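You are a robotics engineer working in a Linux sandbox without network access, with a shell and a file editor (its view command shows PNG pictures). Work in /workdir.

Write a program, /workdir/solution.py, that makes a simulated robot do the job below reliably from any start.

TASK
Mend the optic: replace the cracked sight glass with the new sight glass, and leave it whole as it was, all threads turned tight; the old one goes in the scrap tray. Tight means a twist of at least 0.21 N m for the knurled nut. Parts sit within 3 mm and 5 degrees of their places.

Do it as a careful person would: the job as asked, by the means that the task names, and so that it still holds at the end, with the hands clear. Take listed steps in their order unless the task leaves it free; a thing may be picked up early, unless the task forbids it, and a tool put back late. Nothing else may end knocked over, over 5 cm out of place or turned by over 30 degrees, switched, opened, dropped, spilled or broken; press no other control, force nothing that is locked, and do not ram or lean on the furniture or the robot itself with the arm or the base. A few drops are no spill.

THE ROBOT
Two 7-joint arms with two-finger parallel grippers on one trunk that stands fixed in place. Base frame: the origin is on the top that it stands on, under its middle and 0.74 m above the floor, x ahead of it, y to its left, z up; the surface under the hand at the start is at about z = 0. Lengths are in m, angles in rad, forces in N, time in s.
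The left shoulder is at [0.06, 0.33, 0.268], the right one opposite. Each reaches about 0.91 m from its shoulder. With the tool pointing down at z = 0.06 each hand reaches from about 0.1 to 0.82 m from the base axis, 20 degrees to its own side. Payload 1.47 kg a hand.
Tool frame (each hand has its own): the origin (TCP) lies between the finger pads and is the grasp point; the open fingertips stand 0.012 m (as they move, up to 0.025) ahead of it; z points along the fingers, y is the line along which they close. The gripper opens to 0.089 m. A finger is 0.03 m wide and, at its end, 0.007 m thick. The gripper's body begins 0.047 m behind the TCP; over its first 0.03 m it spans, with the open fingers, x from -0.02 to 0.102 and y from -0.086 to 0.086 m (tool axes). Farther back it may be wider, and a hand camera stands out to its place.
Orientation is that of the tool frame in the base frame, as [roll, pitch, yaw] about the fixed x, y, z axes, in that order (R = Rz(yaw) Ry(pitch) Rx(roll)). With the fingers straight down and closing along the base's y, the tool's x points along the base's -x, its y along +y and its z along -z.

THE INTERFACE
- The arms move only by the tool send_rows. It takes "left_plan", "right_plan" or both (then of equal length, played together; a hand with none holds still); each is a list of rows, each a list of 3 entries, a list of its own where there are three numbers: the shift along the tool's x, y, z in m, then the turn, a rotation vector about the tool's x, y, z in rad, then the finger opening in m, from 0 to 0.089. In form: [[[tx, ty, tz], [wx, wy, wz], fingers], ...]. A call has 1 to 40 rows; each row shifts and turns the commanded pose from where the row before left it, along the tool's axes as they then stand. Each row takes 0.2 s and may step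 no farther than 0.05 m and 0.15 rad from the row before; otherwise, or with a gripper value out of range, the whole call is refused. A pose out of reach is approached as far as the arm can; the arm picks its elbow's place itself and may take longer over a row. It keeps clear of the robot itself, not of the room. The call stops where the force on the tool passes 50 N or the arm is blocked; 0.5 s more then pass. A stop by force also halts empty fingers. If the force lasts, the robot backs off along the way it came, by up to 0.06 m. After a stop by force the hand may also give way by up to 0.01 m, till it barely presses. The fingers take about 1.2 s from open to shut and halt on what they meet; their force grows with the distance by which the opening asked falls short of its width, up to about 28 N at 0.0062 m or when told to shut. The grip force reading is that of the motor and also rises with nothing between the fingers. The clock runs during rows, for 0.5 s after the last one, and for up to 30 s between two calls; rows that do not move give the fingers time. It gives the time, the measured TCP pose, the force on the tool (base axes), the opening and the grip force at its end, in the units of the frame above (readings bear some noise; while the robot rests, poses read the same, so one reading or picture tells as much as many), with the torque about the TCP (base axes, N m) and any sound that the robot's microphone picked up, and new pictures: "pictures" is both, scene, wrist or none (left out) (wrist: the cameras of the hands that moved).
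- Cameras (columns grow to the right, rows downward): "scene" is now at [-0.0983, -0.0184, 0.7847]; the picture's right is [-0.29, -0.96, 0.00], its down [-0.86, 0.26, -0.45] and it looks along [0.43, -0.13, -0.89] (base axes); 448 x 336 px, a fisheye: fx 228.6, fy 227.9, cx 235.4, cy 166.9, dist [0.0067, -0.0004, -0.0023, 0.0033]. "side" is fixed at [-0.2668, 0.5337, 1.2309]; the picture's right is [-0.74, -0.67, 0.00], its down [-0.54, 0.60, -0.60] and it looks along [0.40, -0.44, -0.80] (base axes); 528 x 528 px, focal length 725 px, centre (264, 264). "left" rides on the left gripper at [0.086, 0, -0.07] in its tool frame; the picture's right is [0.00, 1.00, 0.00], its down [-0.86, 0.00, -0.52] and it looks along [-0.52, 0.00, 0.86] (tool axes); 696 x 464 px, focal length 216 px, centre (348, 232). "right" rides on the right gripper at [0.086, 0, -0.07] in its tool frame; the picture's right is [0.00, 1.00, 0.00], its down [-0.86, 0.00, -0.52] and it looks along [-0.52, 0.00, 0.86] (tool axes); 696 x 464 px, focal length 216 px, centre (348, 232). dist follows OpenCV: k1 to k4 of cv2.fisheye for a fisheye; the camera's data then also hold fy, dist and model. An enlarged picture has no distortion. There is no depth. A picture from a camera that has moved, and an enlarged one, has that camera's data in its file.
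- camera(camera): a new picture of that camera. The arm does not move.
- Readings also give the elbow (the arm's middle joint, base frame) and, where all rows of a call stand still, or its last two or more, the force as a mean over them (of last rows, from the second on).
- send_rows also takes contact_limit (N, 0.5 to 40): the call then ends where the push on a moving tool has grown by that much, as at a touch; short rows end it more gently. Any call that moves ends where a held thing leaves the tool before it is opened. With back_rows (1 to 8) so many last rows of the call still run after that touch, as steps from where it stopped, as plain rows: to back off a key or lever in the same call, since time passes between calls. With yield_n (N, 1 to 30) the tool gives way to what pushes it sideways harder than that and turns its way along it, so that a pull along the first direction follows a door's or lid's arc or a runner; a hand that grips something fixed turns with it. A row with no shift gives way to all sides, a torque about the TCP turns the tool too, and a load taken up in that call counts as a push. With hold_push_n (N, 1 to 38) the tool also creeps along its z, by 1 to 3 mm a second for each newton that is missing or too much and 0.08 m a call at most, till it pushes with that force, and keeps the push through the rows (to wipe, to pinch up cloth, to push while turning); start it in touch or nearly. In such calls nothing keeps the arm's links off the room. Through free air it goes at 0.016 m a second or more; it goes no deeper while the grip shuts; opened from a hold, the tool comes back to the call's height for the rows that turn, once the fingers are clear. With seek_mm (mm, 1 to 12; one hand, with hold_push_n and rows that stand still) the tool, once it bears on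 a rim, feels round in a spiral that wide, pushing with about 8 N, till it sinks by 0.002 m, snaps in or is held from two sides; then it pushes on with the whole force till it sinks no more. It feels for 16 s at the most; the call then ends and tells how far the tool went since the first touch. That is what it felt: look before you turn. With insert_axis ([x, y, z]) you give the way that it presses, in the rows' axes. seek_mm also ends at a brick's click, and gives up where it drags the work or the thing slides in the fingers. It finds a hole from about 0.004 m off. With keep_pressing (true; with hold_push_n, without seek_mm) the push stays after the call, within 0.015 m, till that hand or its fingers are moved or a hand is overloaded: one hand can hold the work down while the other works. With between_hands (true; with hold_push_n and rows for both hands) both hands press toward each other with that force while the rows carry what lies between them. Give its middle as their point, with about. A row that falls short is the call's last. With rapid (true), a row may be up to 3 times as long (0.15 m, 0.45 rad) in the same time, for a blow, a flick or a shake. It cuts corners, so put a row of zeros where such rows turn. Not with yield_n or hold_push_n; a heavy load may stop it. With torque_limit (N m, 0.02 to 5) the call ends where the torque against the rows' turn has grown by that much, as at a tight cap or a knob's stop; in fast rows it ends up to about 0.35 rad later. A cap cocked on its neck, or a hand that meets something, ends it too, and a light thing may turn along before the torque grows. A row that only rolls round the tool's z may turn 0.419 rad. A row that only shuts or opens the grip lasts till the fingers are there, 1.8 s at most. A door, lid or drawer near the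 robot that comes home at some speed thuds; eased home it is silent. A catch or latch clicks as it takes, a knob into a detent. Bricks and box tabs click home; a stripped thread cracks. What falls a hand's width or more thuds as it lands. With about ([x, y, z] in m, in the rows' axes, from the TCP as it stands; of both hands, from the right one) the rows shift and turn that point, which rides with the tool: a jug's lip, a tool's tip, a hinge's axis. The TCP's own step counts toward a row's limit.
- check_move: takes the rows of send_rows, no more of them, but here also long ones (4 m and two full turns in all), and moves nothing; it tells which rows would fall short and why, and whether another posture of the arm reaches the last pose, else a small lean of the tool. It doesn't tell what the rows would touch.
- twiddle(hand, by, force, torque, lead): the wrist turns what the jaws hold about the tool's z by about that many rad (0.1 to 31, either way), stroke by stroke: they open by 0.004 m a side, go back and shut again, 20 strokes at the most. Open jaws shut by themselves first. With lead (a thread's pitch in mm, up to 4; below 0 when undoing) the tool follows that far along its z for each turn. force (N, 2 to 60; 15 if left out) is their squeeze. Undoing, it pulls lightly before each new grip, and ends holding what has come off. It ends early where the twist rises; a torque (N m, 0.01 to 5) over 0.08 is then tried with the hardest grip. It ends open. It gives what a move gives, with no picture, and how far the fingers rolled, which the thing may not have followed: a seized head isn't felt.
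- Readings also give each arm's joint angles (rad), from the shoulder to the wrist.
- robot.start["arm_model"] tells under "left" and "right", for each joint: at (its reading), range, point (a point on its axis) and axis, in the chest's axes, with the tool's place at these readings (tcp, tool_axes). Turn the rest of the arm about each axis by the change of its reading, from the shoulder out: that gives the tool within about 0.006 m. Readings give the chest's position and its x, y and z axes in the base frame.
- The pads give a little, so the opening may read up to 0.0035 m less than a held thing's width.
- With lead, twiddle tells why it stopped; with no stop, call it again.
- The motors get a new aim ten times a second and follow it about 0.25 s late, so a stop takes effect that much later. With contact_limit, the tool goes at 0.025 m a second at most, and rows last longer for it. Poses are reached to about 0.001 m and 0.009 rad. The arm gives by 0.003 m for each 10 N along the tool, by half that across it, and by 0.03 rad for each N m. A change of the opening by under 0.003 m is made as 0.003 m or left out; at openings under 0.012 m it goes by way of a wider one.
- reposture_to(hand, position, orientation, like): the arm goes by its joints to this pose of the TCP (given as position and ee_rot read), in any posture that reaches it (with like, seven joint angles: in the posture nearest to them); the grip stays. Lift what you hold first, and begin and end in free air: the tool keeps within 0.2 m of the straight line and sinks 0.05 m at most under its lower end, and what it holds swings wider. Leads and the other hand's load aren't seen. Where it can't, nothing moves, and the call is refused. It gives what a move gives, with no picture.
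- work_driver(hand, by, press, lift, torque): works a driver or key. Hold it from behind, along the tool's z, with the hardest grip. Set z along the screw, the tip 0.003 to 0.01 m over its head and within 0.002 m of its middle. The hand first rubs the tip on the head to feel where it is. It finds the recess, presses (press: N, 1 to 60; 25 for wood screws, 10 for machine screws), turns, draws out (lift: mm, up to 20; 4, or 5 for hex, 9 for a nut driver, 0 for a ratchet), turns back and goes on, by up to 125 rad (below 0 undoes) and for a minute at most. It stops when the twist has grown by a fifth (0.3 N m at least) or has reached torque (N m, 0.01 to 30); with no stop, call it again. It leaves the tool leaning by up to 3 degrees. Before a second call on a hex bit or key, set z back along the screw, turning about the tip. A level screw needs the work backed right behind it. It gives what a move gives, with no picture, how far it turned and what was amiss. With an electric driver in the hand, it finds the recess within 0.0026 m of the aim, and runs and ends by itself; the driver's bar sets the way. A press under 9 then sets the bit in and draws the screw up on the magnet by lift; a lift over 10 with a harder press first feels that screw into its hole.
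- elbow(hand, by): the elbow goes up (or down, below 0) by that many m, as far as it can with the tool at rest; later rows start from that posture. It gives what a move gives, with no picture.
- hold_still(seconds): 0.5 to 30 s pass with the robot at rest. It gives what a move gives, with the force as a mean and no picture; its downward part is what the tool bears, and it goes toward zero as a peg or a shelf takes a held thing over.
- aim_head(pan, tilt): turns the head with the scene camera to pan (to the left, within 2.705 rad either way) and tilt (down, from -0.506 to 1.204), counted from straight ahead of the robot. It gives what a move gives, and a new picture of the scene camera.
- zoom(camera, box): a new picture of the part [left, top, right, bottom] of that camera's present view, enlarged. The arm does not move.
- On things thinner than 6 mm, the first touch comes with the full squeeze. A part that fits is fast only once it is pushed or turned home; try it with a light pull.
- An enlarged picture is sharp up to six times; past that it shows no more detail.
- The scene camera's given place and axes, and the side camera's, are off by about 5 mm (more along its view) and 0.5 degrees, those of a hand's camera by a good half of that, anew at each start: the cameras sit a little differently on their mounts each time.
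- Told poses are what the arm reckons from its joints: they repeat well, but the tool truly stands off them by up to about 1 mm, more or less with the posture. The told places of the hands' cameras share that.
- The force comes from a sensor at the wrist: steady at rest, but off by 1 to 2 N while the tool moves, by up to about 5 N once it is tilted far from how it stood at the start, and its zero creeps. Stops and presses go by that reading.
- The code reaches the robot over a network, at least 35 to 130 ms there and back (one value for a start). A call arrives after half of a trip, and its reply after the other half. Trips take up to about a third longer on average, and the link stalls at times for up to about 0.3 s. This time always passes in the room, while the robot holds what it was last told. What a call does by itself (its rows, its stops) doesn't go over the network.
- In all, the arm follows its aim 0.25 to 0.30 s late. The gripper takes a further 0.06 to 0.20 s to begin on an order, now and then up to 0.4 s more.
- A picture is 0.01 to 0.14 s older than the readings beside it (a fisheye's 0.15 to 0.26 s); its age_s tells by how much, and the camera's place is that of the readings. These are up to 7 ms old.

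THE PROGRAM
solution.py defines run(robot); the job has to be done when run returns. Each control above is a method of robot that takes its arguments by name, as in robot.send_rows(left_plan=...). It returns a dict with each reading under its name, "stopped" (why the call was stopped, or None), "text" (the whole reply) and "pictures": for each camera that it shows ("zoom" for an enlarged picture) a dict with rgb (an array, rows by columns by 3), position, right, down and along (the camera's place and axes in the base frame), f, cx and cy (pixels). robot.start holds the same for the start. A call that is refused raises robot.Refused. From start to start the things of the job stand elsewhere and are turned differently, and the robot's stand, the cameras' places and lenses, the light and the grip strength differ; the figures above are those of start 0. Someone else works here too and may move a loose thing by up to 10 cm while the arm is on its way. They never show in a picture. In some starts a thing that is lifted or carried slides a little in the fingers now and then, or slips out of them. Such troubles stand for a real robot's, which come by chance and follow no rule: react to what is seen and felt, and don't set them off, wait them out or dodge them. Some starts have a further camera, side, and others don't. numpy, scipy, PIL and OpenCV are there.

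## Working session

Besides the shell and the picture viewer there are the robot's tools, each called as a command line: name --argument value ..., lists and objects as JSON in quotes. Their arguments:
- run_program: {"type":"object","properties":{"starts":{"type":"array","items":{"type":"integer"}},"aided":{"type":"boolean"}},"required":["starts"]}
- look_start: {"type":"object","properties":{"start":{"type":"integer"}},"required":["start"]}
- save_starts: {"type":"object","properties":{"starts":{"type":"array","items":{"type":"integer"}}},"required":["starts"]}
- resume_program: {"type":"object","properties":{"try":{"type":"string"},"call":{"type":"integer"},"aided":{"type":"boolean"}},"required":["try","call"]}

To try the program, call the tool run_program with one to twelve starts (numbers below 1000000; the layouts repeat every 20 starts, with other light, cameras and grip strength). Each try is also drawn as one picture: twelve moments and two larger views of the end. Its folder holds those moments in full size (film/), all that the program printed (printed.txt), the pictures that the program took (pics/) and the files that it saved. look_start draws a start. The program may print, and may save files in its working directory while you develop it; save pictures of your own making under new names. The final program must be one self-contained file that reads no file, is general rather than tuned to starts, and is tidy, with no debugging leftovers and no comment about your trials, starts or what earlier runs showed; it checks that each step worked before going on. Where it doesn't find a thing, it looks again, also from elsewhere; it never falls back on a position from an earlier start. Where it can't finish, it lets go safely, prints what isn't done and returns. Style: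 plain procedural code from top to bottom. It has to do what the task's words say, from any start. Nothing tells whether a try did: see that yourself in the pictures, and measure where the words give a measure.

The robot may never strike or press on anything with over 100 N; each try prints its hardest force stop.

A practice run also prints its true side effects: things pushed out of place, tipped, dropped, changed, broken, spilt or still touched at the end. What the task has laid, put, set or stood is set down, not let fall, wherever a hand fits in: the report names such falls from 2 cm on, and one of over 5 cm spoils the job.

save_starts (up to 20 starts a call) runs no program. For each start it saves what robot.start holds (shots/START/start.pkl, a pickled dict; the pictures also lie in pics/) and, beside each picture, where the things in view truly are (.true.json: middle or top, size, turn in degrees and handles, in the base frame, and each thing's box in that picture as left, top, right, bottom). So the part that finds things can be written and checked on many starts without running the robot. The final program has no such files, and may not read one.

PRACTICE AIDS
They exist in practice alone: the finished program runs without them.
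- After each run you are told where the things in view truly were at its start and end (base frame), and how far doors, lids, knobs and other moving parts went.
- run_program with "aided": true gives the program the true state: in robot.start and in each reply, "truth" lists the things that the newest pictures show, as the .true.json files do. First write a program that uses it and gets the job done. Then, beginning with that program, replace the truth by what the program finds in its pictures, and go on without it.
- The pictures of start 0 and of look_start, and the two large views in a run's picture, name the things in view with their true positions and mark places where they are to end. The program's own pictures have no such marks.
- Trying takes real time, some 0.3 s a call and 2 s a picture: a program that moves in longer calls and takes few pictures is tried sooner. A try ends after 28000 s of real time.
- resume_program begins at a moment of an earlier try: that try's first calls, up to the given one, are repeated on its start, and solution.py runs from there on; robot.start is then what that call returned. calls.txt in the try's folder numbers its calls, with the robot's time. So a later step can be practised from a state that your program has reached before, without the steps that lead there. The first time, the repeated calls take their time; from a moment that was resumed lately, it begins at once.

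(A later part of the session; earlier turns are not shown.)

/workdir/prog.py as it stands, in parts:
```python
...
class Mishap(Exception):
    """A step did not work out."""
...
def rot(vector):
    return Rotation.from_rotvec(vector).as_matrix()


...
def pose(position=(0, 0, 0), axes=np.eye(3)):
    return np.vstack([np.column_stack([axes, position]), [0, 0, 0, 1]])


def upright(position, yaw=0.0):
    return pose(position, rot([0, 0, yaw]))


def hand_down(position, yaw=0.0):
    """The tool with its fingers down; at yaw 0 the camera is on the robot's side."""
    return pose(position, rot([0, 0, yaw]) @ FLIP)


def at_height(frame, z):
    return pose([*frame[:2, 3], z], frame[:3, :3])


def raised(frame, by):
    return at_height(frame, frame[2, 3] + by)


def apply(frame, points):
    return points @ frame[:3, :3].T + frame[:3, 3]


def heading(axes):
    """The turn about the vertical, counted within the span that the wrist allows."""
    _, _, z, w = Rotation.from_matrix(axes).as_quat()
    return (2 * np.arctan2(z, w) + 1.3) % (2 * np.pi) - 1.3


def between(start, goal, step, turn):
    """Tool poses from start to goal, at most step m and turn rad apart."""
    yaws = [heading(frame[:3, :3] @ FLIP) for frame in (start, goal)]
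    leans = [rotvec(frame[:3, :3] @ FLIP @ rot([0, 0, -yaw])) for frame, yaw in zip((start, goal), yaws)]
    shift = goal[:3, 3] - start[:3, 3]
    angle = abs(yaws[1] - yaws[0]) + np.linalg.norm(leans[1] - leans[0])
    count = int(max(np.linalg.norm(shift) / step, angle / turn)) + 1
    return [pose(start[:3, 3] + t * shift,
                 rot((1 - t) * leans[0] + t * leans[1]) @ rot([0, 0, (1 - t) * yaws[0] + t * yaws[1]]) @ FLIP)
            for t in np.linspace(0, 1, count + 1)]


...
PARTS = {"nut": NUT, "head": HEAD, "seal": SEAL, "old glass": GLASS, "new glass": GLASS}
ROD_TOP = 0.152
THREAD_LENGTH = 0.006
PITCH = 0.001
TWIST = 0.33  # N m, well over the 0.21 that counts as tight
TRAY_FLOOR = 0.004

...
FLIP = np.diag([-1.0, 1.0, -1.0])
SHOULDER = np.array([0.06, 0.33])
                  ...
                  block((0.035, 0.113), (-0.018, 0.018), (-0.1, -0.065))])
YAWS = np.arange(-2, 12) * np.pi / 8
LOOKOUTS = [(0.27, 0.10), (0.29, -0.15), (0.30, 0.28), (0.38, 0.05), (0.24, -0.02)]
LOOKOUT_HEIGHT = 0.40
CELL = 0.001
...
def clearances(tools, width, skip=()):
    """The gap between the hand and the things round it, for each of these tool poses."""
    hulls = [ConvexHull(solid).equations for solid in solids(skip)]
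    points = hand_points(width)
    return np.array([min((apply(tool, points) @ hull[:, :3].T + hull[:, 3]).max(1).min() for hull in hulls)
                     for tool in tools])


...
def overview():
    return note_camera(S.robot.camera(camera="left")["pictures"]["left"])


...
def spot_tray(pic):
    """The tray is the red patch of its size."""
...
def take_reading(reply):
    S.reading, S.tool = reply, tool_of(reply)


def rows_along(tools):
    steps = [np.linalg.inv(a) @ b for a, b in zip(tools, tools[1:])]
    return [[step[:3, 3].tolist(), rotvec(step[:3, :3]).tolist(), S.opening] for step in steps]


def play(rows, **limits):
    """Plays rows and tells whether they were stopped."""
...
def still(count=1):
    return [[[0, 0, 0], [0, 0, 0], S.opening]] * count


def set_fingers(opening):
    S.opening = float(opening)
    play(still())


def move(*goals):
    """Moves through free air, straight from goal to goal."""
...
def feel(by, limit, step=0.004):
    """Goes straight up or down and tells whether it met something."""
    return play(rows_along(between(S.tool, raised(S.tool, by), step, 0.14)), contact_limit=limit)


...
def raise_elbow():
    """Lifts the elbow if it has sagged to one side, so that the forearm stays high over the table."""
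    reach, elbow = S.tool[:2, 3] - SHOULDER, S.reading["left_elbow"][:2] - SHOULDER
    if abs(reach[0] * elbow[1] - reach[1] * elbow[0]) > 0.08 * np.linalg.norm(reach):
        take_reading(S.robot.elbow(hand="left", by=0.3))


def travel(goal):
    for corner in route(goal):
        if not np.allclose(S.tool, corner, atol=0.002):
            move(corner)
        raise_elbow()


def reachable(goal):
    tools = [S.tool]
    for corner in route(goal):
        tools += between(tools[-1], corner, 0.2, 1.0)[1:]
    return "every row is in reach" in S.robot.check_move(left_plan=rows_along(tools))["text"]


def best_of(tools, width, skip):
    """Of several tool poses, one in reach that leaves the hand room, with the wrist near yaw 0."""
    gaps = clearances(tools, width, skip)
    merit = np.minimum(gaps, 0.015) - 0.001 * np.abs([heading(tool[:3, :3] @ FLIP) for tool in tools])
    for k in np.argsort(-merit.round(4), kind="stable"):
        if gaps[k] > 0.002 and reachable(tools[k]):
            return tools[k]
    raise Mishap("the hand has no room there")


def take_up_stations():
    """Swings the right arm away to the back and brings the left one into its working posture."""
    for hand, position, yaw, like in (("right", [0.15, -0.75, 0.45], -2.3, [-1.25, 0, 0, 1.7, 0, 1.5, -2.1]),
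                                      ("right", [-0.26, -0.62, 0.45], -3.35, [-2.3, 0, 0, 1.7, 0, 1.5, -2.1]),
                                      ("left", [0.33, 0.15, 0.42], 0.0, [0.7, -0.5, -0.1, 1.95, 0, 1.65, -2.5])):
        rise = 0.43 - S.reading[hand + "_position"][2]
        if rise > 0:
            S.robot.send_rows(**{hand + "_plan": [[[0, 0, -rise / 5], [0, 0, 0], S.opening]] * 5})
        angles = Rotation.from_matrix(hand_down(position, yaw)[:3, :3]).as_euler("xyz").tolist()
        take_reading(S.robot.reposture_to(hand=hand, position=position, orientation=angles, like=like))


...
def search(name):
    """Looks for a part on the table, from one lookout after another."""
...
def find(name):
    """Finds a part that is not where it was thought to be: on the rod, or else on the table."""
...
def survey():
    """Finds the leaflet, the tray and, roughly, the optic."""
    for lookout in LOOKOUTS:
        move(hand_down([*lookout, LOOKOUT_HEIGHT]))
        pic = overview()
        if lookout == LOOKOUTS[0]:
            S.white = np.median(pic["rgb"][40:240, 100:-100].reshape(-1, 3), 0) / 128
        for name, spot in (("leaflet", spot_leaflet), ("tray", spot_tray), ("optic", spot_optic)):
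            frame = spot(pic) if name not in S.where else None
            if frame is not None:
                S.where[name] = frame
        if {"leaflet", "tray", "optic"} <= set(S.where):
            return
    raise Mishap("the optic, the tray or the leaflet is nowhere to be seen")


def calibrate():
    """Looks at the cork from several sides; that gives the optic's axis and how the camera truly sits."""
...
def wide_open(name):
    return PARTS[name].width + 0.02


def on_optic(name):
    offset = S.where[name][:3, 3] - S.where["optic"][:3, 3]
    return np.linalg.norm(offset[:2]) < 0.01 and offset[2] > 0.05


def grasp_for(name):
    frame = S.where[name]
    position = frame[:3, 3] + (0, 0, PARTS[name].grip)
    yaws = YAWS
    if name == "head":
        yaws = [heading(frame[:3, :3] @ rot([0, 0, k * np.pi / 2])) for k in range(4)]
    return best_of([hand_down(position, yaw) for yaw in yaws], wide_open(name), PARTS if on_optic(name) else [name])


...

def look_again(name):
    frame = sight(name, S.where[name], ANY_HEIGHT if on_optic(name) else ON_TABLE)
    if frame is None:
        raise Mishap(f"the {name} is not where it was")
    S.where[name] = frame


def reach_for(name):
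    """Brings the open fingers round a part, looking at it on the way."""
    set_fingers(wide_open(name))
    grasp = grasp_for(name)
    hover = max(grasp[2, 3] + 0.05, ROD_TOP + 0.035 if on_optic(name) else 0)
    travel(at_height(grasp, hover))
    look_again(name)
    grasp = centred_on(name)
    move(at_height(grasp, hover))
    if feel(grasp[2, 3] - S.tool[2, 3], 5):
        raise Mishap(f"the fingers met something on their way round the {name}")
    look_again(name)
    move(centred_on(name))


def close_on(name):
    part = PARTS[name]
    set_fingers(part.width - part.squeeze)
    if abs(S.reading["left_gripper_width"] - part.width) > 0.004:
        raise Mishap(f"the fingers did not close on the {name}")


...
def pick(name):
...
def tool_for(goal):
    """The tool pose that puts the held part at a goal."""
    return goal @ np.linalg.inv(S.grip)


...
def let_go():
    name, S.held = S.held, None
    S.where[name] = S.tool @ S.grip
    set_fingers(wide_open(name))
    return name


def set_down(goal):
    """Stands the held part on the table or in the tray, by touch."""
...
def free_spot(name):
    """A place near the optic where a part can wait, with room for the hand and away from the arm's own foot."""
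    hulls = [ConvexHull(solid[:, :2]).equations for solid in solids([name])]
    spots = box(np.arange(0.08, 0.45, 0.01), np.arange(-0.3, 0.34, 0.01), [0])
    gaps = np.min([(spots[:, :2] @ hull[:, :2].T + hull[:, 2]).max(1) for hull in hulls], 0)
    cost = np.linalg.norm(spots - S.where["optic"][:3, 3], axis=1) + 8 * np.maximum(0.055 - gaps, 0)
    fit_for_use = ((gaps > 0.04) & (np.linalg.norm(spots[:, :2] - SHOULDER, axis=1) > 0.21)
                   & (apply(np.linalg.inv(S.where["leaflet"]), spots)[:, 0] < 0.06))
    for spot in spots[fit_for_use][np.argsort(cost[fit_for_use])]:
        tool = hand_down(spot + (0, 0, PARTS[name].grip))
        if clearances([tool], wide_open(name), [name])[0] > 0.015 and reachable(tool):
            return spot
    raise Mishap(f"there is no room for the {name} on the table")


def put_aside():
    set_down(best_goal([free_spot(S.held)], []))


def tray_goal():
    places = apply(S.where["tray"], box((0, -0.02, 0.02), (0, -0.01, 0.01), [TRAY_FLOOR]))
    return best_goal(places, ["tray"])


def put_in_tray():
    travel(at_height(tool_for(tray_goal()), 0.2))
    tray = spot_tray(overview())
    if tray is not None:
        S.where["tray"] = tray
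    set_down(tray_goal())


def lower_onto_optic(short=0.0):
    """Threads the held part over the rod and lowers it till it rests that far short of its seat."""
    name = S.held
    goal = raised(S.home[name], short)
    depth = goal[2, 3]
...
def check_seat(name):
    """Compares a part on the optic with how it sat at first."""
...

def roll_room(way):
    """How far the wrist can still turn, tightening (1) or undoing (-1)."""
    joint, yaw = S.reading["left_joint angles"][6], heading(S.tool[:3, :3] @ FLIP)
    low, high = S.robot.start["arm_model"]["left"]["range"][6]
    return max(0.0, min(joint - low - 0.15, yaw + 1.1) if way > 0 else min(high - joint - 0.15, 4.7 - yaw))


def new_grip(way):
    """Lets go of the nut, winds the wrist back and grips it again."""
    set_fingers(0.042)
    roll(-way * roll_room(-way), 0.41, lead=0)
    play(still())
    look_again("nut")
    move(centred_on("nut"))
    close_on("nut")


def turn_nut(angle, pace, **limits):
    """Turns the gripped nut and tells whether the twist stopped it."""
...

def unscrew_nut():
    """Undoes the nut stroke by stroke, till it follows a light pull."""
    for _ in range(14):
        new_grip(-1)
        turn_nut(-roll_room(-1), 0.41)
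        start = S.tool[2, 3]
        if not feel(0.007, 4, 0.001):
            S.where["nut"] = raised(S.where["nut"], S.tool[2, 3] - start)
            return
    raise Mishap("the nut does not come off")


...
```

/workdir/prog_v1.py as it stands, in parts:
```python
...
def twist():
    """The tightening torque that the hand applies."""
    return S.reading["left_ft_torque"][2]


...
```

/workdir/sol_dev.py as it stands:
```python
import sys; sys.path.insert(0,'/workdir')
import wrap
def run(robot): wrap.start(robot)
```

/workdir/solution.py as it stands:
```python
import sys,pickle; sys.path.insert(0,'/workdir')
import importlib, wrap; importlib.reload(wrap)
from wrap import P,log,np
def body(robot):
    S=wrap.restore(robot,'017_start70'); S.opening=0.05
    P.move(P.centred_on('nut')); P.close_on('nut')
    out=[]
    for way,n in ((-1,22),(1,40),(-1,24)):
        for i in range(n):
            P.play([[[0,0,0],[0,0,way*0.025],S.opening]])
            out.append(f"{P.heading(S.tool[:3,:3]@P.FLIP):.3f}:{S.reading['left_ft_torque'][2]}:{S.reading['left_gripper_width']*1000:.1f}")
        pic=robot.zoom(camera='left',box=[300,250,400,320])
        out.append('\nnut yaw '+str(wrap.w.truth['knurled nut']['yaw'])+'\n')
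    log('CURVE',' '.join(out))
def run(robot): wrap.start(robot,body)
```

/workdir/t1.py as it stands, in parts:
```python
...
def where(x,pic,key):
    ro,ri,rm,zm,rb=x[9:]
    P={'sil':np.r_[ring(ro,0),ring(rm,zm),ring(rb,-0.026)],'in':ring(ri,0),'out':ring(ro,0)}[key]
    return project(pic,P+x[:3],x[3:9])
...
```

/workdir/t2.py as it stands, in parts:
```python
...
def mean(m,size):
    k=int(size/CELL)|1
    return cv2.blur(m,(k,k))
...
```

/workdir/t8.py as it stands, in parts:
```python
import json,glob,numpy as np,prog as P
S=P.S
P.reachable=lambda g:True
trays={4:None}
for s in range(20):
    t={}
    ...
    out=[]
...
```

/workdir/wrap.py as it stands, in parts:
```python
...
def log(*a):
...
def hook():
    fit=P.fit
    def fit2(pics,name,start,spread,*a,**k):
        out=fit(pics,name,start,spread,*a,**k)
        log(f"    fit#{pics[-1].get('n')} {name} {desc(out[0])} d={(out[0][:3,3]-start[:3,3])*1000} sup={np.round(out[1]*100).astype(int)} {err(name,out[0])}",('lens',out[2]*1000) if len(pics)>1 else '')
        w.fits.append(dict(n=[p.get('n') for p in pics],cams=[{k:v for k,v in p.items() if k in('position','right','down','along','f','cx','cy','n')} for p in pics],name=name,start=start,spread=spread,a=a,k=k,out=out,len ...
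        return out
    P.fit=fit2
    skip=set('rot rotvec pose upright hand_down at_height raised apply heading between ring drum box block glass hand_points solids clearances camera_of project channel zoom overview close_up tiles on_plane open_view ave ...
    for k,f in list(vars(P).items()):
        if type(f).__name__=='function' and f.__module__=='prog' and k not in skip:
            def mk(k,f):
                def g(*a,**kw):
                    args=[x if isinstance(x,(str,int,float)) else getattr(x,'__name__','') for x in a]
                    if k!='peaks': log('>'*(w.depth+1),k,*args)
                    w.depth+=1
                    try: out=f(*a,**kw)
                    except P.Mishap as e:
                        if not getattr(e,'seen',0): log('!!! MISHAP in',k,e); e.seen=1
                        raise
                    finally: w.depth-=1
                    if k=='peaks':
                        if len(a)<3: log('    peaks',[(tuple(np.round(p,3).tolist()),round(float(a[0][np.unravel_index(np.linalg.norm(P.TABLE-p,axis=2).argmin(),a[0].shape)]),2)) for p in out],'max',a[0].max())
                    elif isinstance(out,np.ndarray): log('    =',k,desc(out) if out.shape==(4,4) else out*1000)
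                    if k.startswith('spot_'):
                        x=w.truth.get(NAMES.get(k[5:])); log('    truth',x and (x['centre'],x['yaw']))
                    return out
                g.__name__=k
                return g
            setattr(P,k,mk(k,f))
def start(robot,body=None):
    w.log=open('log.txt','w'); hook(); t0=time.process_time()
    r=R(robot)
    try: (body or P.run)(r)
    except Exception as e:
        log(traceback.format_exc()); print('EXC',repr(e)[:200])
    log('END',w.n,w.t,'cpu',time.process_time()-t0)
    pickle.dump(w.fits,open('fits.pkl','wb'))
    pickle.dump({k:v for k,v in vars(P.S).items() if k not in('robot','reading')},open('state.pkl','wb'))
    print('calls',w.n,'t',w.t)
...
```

```bash
cd /workdir
cp solution.py t_undo.py; python3 - <<'E'
s=open('prog.py').read()
def rep(a,b,n=1):
    global s
    assert s.count(a)==n,(a,s.count(a))
    s=s.replace(a,b)
def cut(start,end,new):
    global s
    i=s.index(start); j=s.index(end,i) if end else len(s)
    s=s[:i]+new+s[j:]
rep('TWIST = 0.33  # N m, well over the 0.21 that counts as tight\n','''STROKE = (-0.7, 2.9)  # the span of the hand's yaw on the nut; a wider one swings the elbow too far
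''')
rep('''YAWS = np.arange(-2, 12) * np.pi / 8
''','''YAWS = np.arange(-2, 12) * np.pi / 8
LEANS = (0, 0.3, -0.3, 0.55, -0.55)
''')
cut('def best_of(','def take_up','''def best_of(tools, width, skip):
    """Of several tool poses, one in reach that leaves the hand room; rather upright and near yaw 0."""
    gaps = clearances(tools, width, skip)
    awkward = [0.001 * abs(heading(tool[:3, :3] @ FLIP)) + 0.07 * abs(lean_of(tool)) for tool in tools]
    for k in np.argsort((awkward - np.minimum(gaps, 0.015)).round(4), kind="stable"):
        if gaps[k] > 0.002 and reachable(tools[k]):
            return tools[k]
    raise Mishap("the hand has no room there")


''')
rep('''def between(start''','''def lean_of(tool):
    """How far the tool leans about the line along which its fingers close."""
    return np.arcsin(tool[2, 0])


def between(start''')
cut('def grasp_for(name):','def look_again','''def grasp(name, yaw, lean):
    """The tool round a standing part; with a lean it is raised, so that the fingertips get no lower."""
    frame = S.where[name]
    if name == "head":
        yaw += (heading(frame[:3, :3]) - yaw + np.pi / 4) % (np.pi / 2) - np.pi / 4
    height = PARTS[name].grip + 0.025 * (np.cos(lean) - 1) + 0.015 * abs(np.sin(lean))
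    return hand_down(frame[:3, 3] + (0, 0, height), yaw) @ pose(axes=rot([0, lean, 0]))


def best_grasp(name):
    tools = [grasp(name, yaw, lean) for lean in ([0] if on_optic(name) else LEANS)
             for yaw in (YAWS[::4] + 0.3 if name == "head" else YAWS)]
    return best_of(tools, wide_open(name), PARTS if on_optic(name) else [name])


def centred_on(name):
    """The grasp nearest to how the tool stands now."""
    return grasp(name, heading(S.tool[:3, :3] @ FLIP), min(LEANS, key=lambda lean: abs(lean - lean_of(S.tool))))


''')
cut('def reach_for(name):','def close_on','''def reach_for(name):
    """Brings the open fingers round a part, once two looks from above agree on where it stands."""
    set_fingers(wide_open(name))
    tool = best_grasp(name)
    hover = max(tool[2, 3] + 0.05, ROD_TOP + 0.035 if on_optic(name) else 0)
    travel(at_height(tool, hover))
    look_again(name)
    move(at_height(centred_on(name), hover))
    before = S.where[name]
    look_again(name)
    if np.linalg.norm((S.where[name] - before)[:2, 3]) > 0.004:
        raise Mishap(f"the {name} is being moved")
    if feel(tool[2, 3] - S.tool[2, 3], 5):
        raise Mishap(f"the fingers met something on their way round the {name}")
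    look_again(name)
    move(centred_on(name))


''')
rep('''    cost = np.linalg.norm(spots - S.where["optic"][:3, 3], axis=1) + 8 * np.maximum(0.055 - gaps, 0)
    fit_for_use = ((gaps > 0.04) & (np.linalg.norm(spots[:, :2] - SHOULDER, axis=1) > 0.21)
                   & (apply(np.linalg.inv(S.where["leaflet"]), spots)[:, 0] < 0.06))
    for spot in spots[fit_for_use][np.argsort(cost[fit_for_use])]:
''','''    reach = np.linalg.norm(spots[:, :2] - SHOULDER, axis=1)
    cost = (np.linalg.norm(spots - S.where["optic"][:3, 3], axis=1)
            + 6 * np.maximum(0.06 - gaps, 0) + 3 * np.maximum(0.28 - reach, 0))
    usable = (gaps > 0.04) & (reach > 0.21) & (apply(np.linalg.inv(S.where["leaflet"]), spots)[:, 0] < 0.06)
    for spot in spots[usable][np.argsort(cost[usable])]:
''')
rep('''    set_down(tray_goal())
''','''    set_down(tray_goal())
    travel(at_height(S.tool, 0.2))
    look_at_tray()
    look_again("old glass")
    if np.any(np.abs(apply(np.linalg.inv(S.where["tray"]), S.where["old glass"][:3, 3])[:2]) > (0.05, 0.04)):
        raise Mishap("the old glass is not in the tray")
''')
rep('''    tray = spot_tray(overview())
    if tray is not None:
        S.where["tray"] = tray
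''','''    look_at_tray()
''')
rep('''def put_in_tray():''','''def look_at_tray():
    tray = spot_tray(overview())
    if tray is None:
        del S.where["tray"]
        survey()
    else:
        S.where["tray"] = tray


def put_in_tray():''')
rep('''        move(hand_down([*lookout, LOOKOUT_HEIGHT]))
        pic = overview()
        if lookout == LOOKOUTS[0]:
''','''        move(at_height(S.tool, LOOKOUT_HEIGHT), hand_down([*lookout, LOOKOUT_HEIGHT]))
        raise_elbow()
        pic = overview()
        if S.white is None:
''')
cut('def roll_room(way):','def new_grip','''def roll_room(way):
    """How far the wrist can still turn, tightening (1) or undoing (-1)."""
    joint, yaw = S.reading["left_joint angles"][6], heading(S.tool[:3, :3] @ FLIP)
    low, high = S.robot.start["arm_model"]["left"]["range"][6]
    return max(0.0, min(joint - low - 0.15, yaw - STROKE[0]) if way > 0 else min(high - joint - 0.15, STROKE[1] - yaw))


''')
cut('def unscrew_nut():',None,'''def nut_follows():
    """Pulls lightly at the gripped nut and tells whether it comes; if not, the hand goes back."""
    pull = rows_along([S.tool, raised(S.tool, 0.003)])
    play(pull + still(2))
    if S.reading["left_contact_force"][2] > S.idle["left_contact_force"][2] - 2.5:
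        S.where["nut"] = raised(S.where["nut"], 0.003)
        return True
    play(rows_along([S.tool, raised(S.tool, -0.003)]) + still())
    return False


def unscrew_nut():
    for _ in range(20):
        new_grip(-1)
        turn_nut(-roll_room(-1), 0.41)
        if nut_follows():
            return
    raise Mishap("the nut does not come off")


def tighten_nut(twist):
    """Turns the seated nut on in small steps and tells whether it took that twist."""
    twists = [0]
    for _ in range(min(30, int(roll_room(1) / 0.035))):
        turn_nut(0.035, 0.05)
        twists.append(S.reading["left_ft_torque"][2] - S.idle["left_ft_torque"][2])
        if np.mean(twists[-2:]) >= twist:
            return True
    return False


def screw_on_nut():
    """Sets the nut on its thread, runs it down stroke by stroke and tightens it."""
    lower_onto_optic(THREAD_LENGTH)
    look_again(let_go())
    if S.where["nut"][2, 3] < S.home["nut"][2, 3] + THREAD_LENGTH / 2:
        raise Mishap("the nut has missed its thread")
    twists = [0.32, 0.3, 0.27, 0.25]  # N m; tight is 0.21, and a weak grip may slip before the first of these
    for _ in range(24):
        new_grip(1)
        if turn_nut(roll_room(1), 0.2, torque_limit=0.1):
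            if tighten_nut(twists.pop(0) if len(twists) > 1 else twists[0]):
                set_fingers(wide_open("nut"))
                return check_seat("nut")
    raise Mishap("the nut does not come tight")


# ---------------------------------------------------------------- the job

def withdraw(name):
    """Lifts the hand clear of everything, with what it holds."""
    if not S.held:
        set_fingers(wide_open(name))
    feel(max(0.0, 0.21 - S.tool[2, 3]), 15)


def transfer(name, place):
    """Picks a part up and hands it to place(); after a mishap it finds the part again and starts anew."""
    for attempt in range(5):
        try:
            if attempt:
                withdraw(name)
                if not S.held:
                    find(name)
            if not S.held:
                pick(name)
            if abs(lean_of(tool_for(upright((0, 0, 0))))) > 0.2 and place != put_aside:
                put_aside()
                pick(name)
            return place()
        except Mishap as mishap:
            print(f"Setback: {mishap}.")
    raise Mishap(f"the {name} could not be moved")


def run(robot):
    S.robot, S.white, S.lens, S.mounts = robot, None, np.zeros(6), []
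    S.where, S.home, S.handled, S.held, S.grip, S.opening = {"robot": pose()}, {}, set(), None, None, 0.089
    take_reading(robot.start)
    take_up_stations()
    survey()
    calibrate()
    search("new glass")
    for name in ("nut", "head", "seal"):
        transfer(name, put_aside)
    transfer("old glass", put_in_tray)
    S.home["new glass"] = S.home["old glass"]
    for name in ("new glass", "seal", "head"):
        transfer(name, put_back)
    transfer("nut", screw_on_nut)
    move(raised(S.tool, 0.12))
''')
rep('''    move(centred_on("nut"))
    close_on("nut")
''','''    move(centred_on("nut"))
    S.idle = S.reading
    close_on("nut")
''')
open('prog.py','w').write(s)
w=open('wrap.py').read()
w=w.replace("seat_of raise_elbow","seat_of grasp raise_elbow")
w=w.replace("""    try: (body or P.run)(r)
""","""    try:
        (body or P.run)(r)
        if not body and os.path.exists('/workdir/UNDO'): undo_test()
""")
w=w.replace("k not in('robot','reading')","k not in('robot','reading','idle')")
w+='''
def undo_test():
    S=P.S; log('UNDO TEST'); P.raise_elbow()
    P.move(P.at_height(P.hand_down(S.where['nut'][:3,3],0.3),0.22)); P.look_again('nut'); P.move(P.centred_on('nut')); P.look_again('nut'); P.move(P.centred_on('nut'))
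    z=S.reading['left_ft_torque'][2]; P.close_on('nut'); out=[]
    for i in range(10):
        P.play([[[0,0,0],[0,0,-0.025],S.opening]]); out.append(round(z-S.reading['left_ft_torque'][2],2))
    P.set_fingers(0.06); P.move(P.raised(S.tool,0.1)); log('UNDO',out); print('undo max',max(out))
'''
open('wrap.py','w').write(w)
E
touch UNDO; cp sol_dev.py solution.py; python3 t8.py; python3 - <<'E'
import prog as P,numpy as np
for l in (0.3,-0.3): t=P.hand_down([0,0,0],1.0)@P.pose(axes=P.rot([0,l,0])); print(P.lean_of(t),P.heading(t[:3,:3]@P.FLIP), t[:3,:3]@[0.086,0,-0.07])
print(P.YAWS[::4]+0.3)
E
```

```text
0 [0.305, 0.07] tray [0.28, -0.231] [[0.18, 0.07], [0.35, -0.06], [0.32, 0.22], [0.18, -0.01]]
1 [0.255, 0.12] tray [0.284, -0.099] [[0.33, 0.25], [0.17, -0.01], [0.16, -0.1], [0.34, 0.33]]
2 [0.255, 0.22] tray [0.156, -0.059] [[0.18, 0.1], [0.31, 0.0], [0.32, 0.09], [0.33, -0.09]]
3 [0.305, 0.22] tray [0.319, -0.071] [[0.26, 0.09], [0.42, 0.13], [0.18, 0.07], [0.44, 0.03]]
5 [0.205, 0.12] tray [0.117, -0.179] [[0.21, -0.02], [0.3, 0.24], [0.32, 0.33], [0.22, -0.1]]
6 [0.305, 0.17] tray [0.206, 0.013] [[0.35, 0.3], [0.42, 0.07], [0.42, -0.04], [0.34, -0.06]]
7 [0.205, 0.22] tray [0.149, 0.038] [[0.25, -0.05], [0.15, -0.1], [0.32, -0.09], [0.24, -0.13]]
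8 [0.255, 0.17] tray [0.202, 0.0] [[0.31, 0.05], [0.34, 0.3], [0.37, 0.0], [0.34, -0.09]]
9 [0.205, 0.17] tray [0.29, -0.007] [[0.42, -0.01], [0.1, -0.1], [0.21, -0.12], [0.3, -0.13]]
10 [0.255, 0.17] tray [0.242, -0.161] [[0.31, 0.05], [0.34, 0.3], [0.17, 0.04], [0.32, -0.03]]
11 [0.205, 0.17] tray [0.189, -0.063] [[0.33, 0.26], [0.34, -0.12], [0.08, -0.14], [0.29, 0.33]]
12 [0.255, 0.17] tray [0.209, -0.161] [[0.21, 0.04], [0.29, 0.02], [0.34, 0.3], [0.38, 0.0]]
13 [0.255, 0.07] tray [0.235, -0.177] [[0.3, -0.06], [0.38, 0.01], [0.31, 0.2], [0.18, -0.06]]
14 [0.255, 0.27] tray [0.167, -0.101] [[0.3, 0.14], [0.23, 0.11], [0.37, 0.17], [0.31, 0.06]]
15 [0.305, 0.07] tray [0.325, -0.176] [[0.18, 0.08], [0.35, 0.2], [0.34, 0.29], [0.21, -0.12]]
16 [0.305, 0.17] tray [0.144, 0.051] [[0.35, 0.04], [0.35, 0.3], [0.26, 0.03], [0.43, 0.25]]
17 [0.305, 0.22] tray [0.267, -0.002] [[0.39, 0.04], [0.4, 0.33], [0.18, 0.13], [0.39, -0.04]]
18 [0.205, 0.17] tray [0.175, -0.182] [[0.25, 0.04], [0.33, 0.11], [0.17, 0.02], [0.32, 0.23]]
19 [0.205, 0.07] tray [0.239, -0.285] [[0.31, 0.2], [0.15, -0.1], [0.3, -0.04], [0.24, -0.15]]
0.3 0.9999999999999998 [-0.03321375 -0.05172734  0.09228829]
-0.3 0.9999999999999998 [-0.05556758 -0.08654138  0.04145882]
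[-0.48539816  1.08539816  2.65619449  4.22699082]
```

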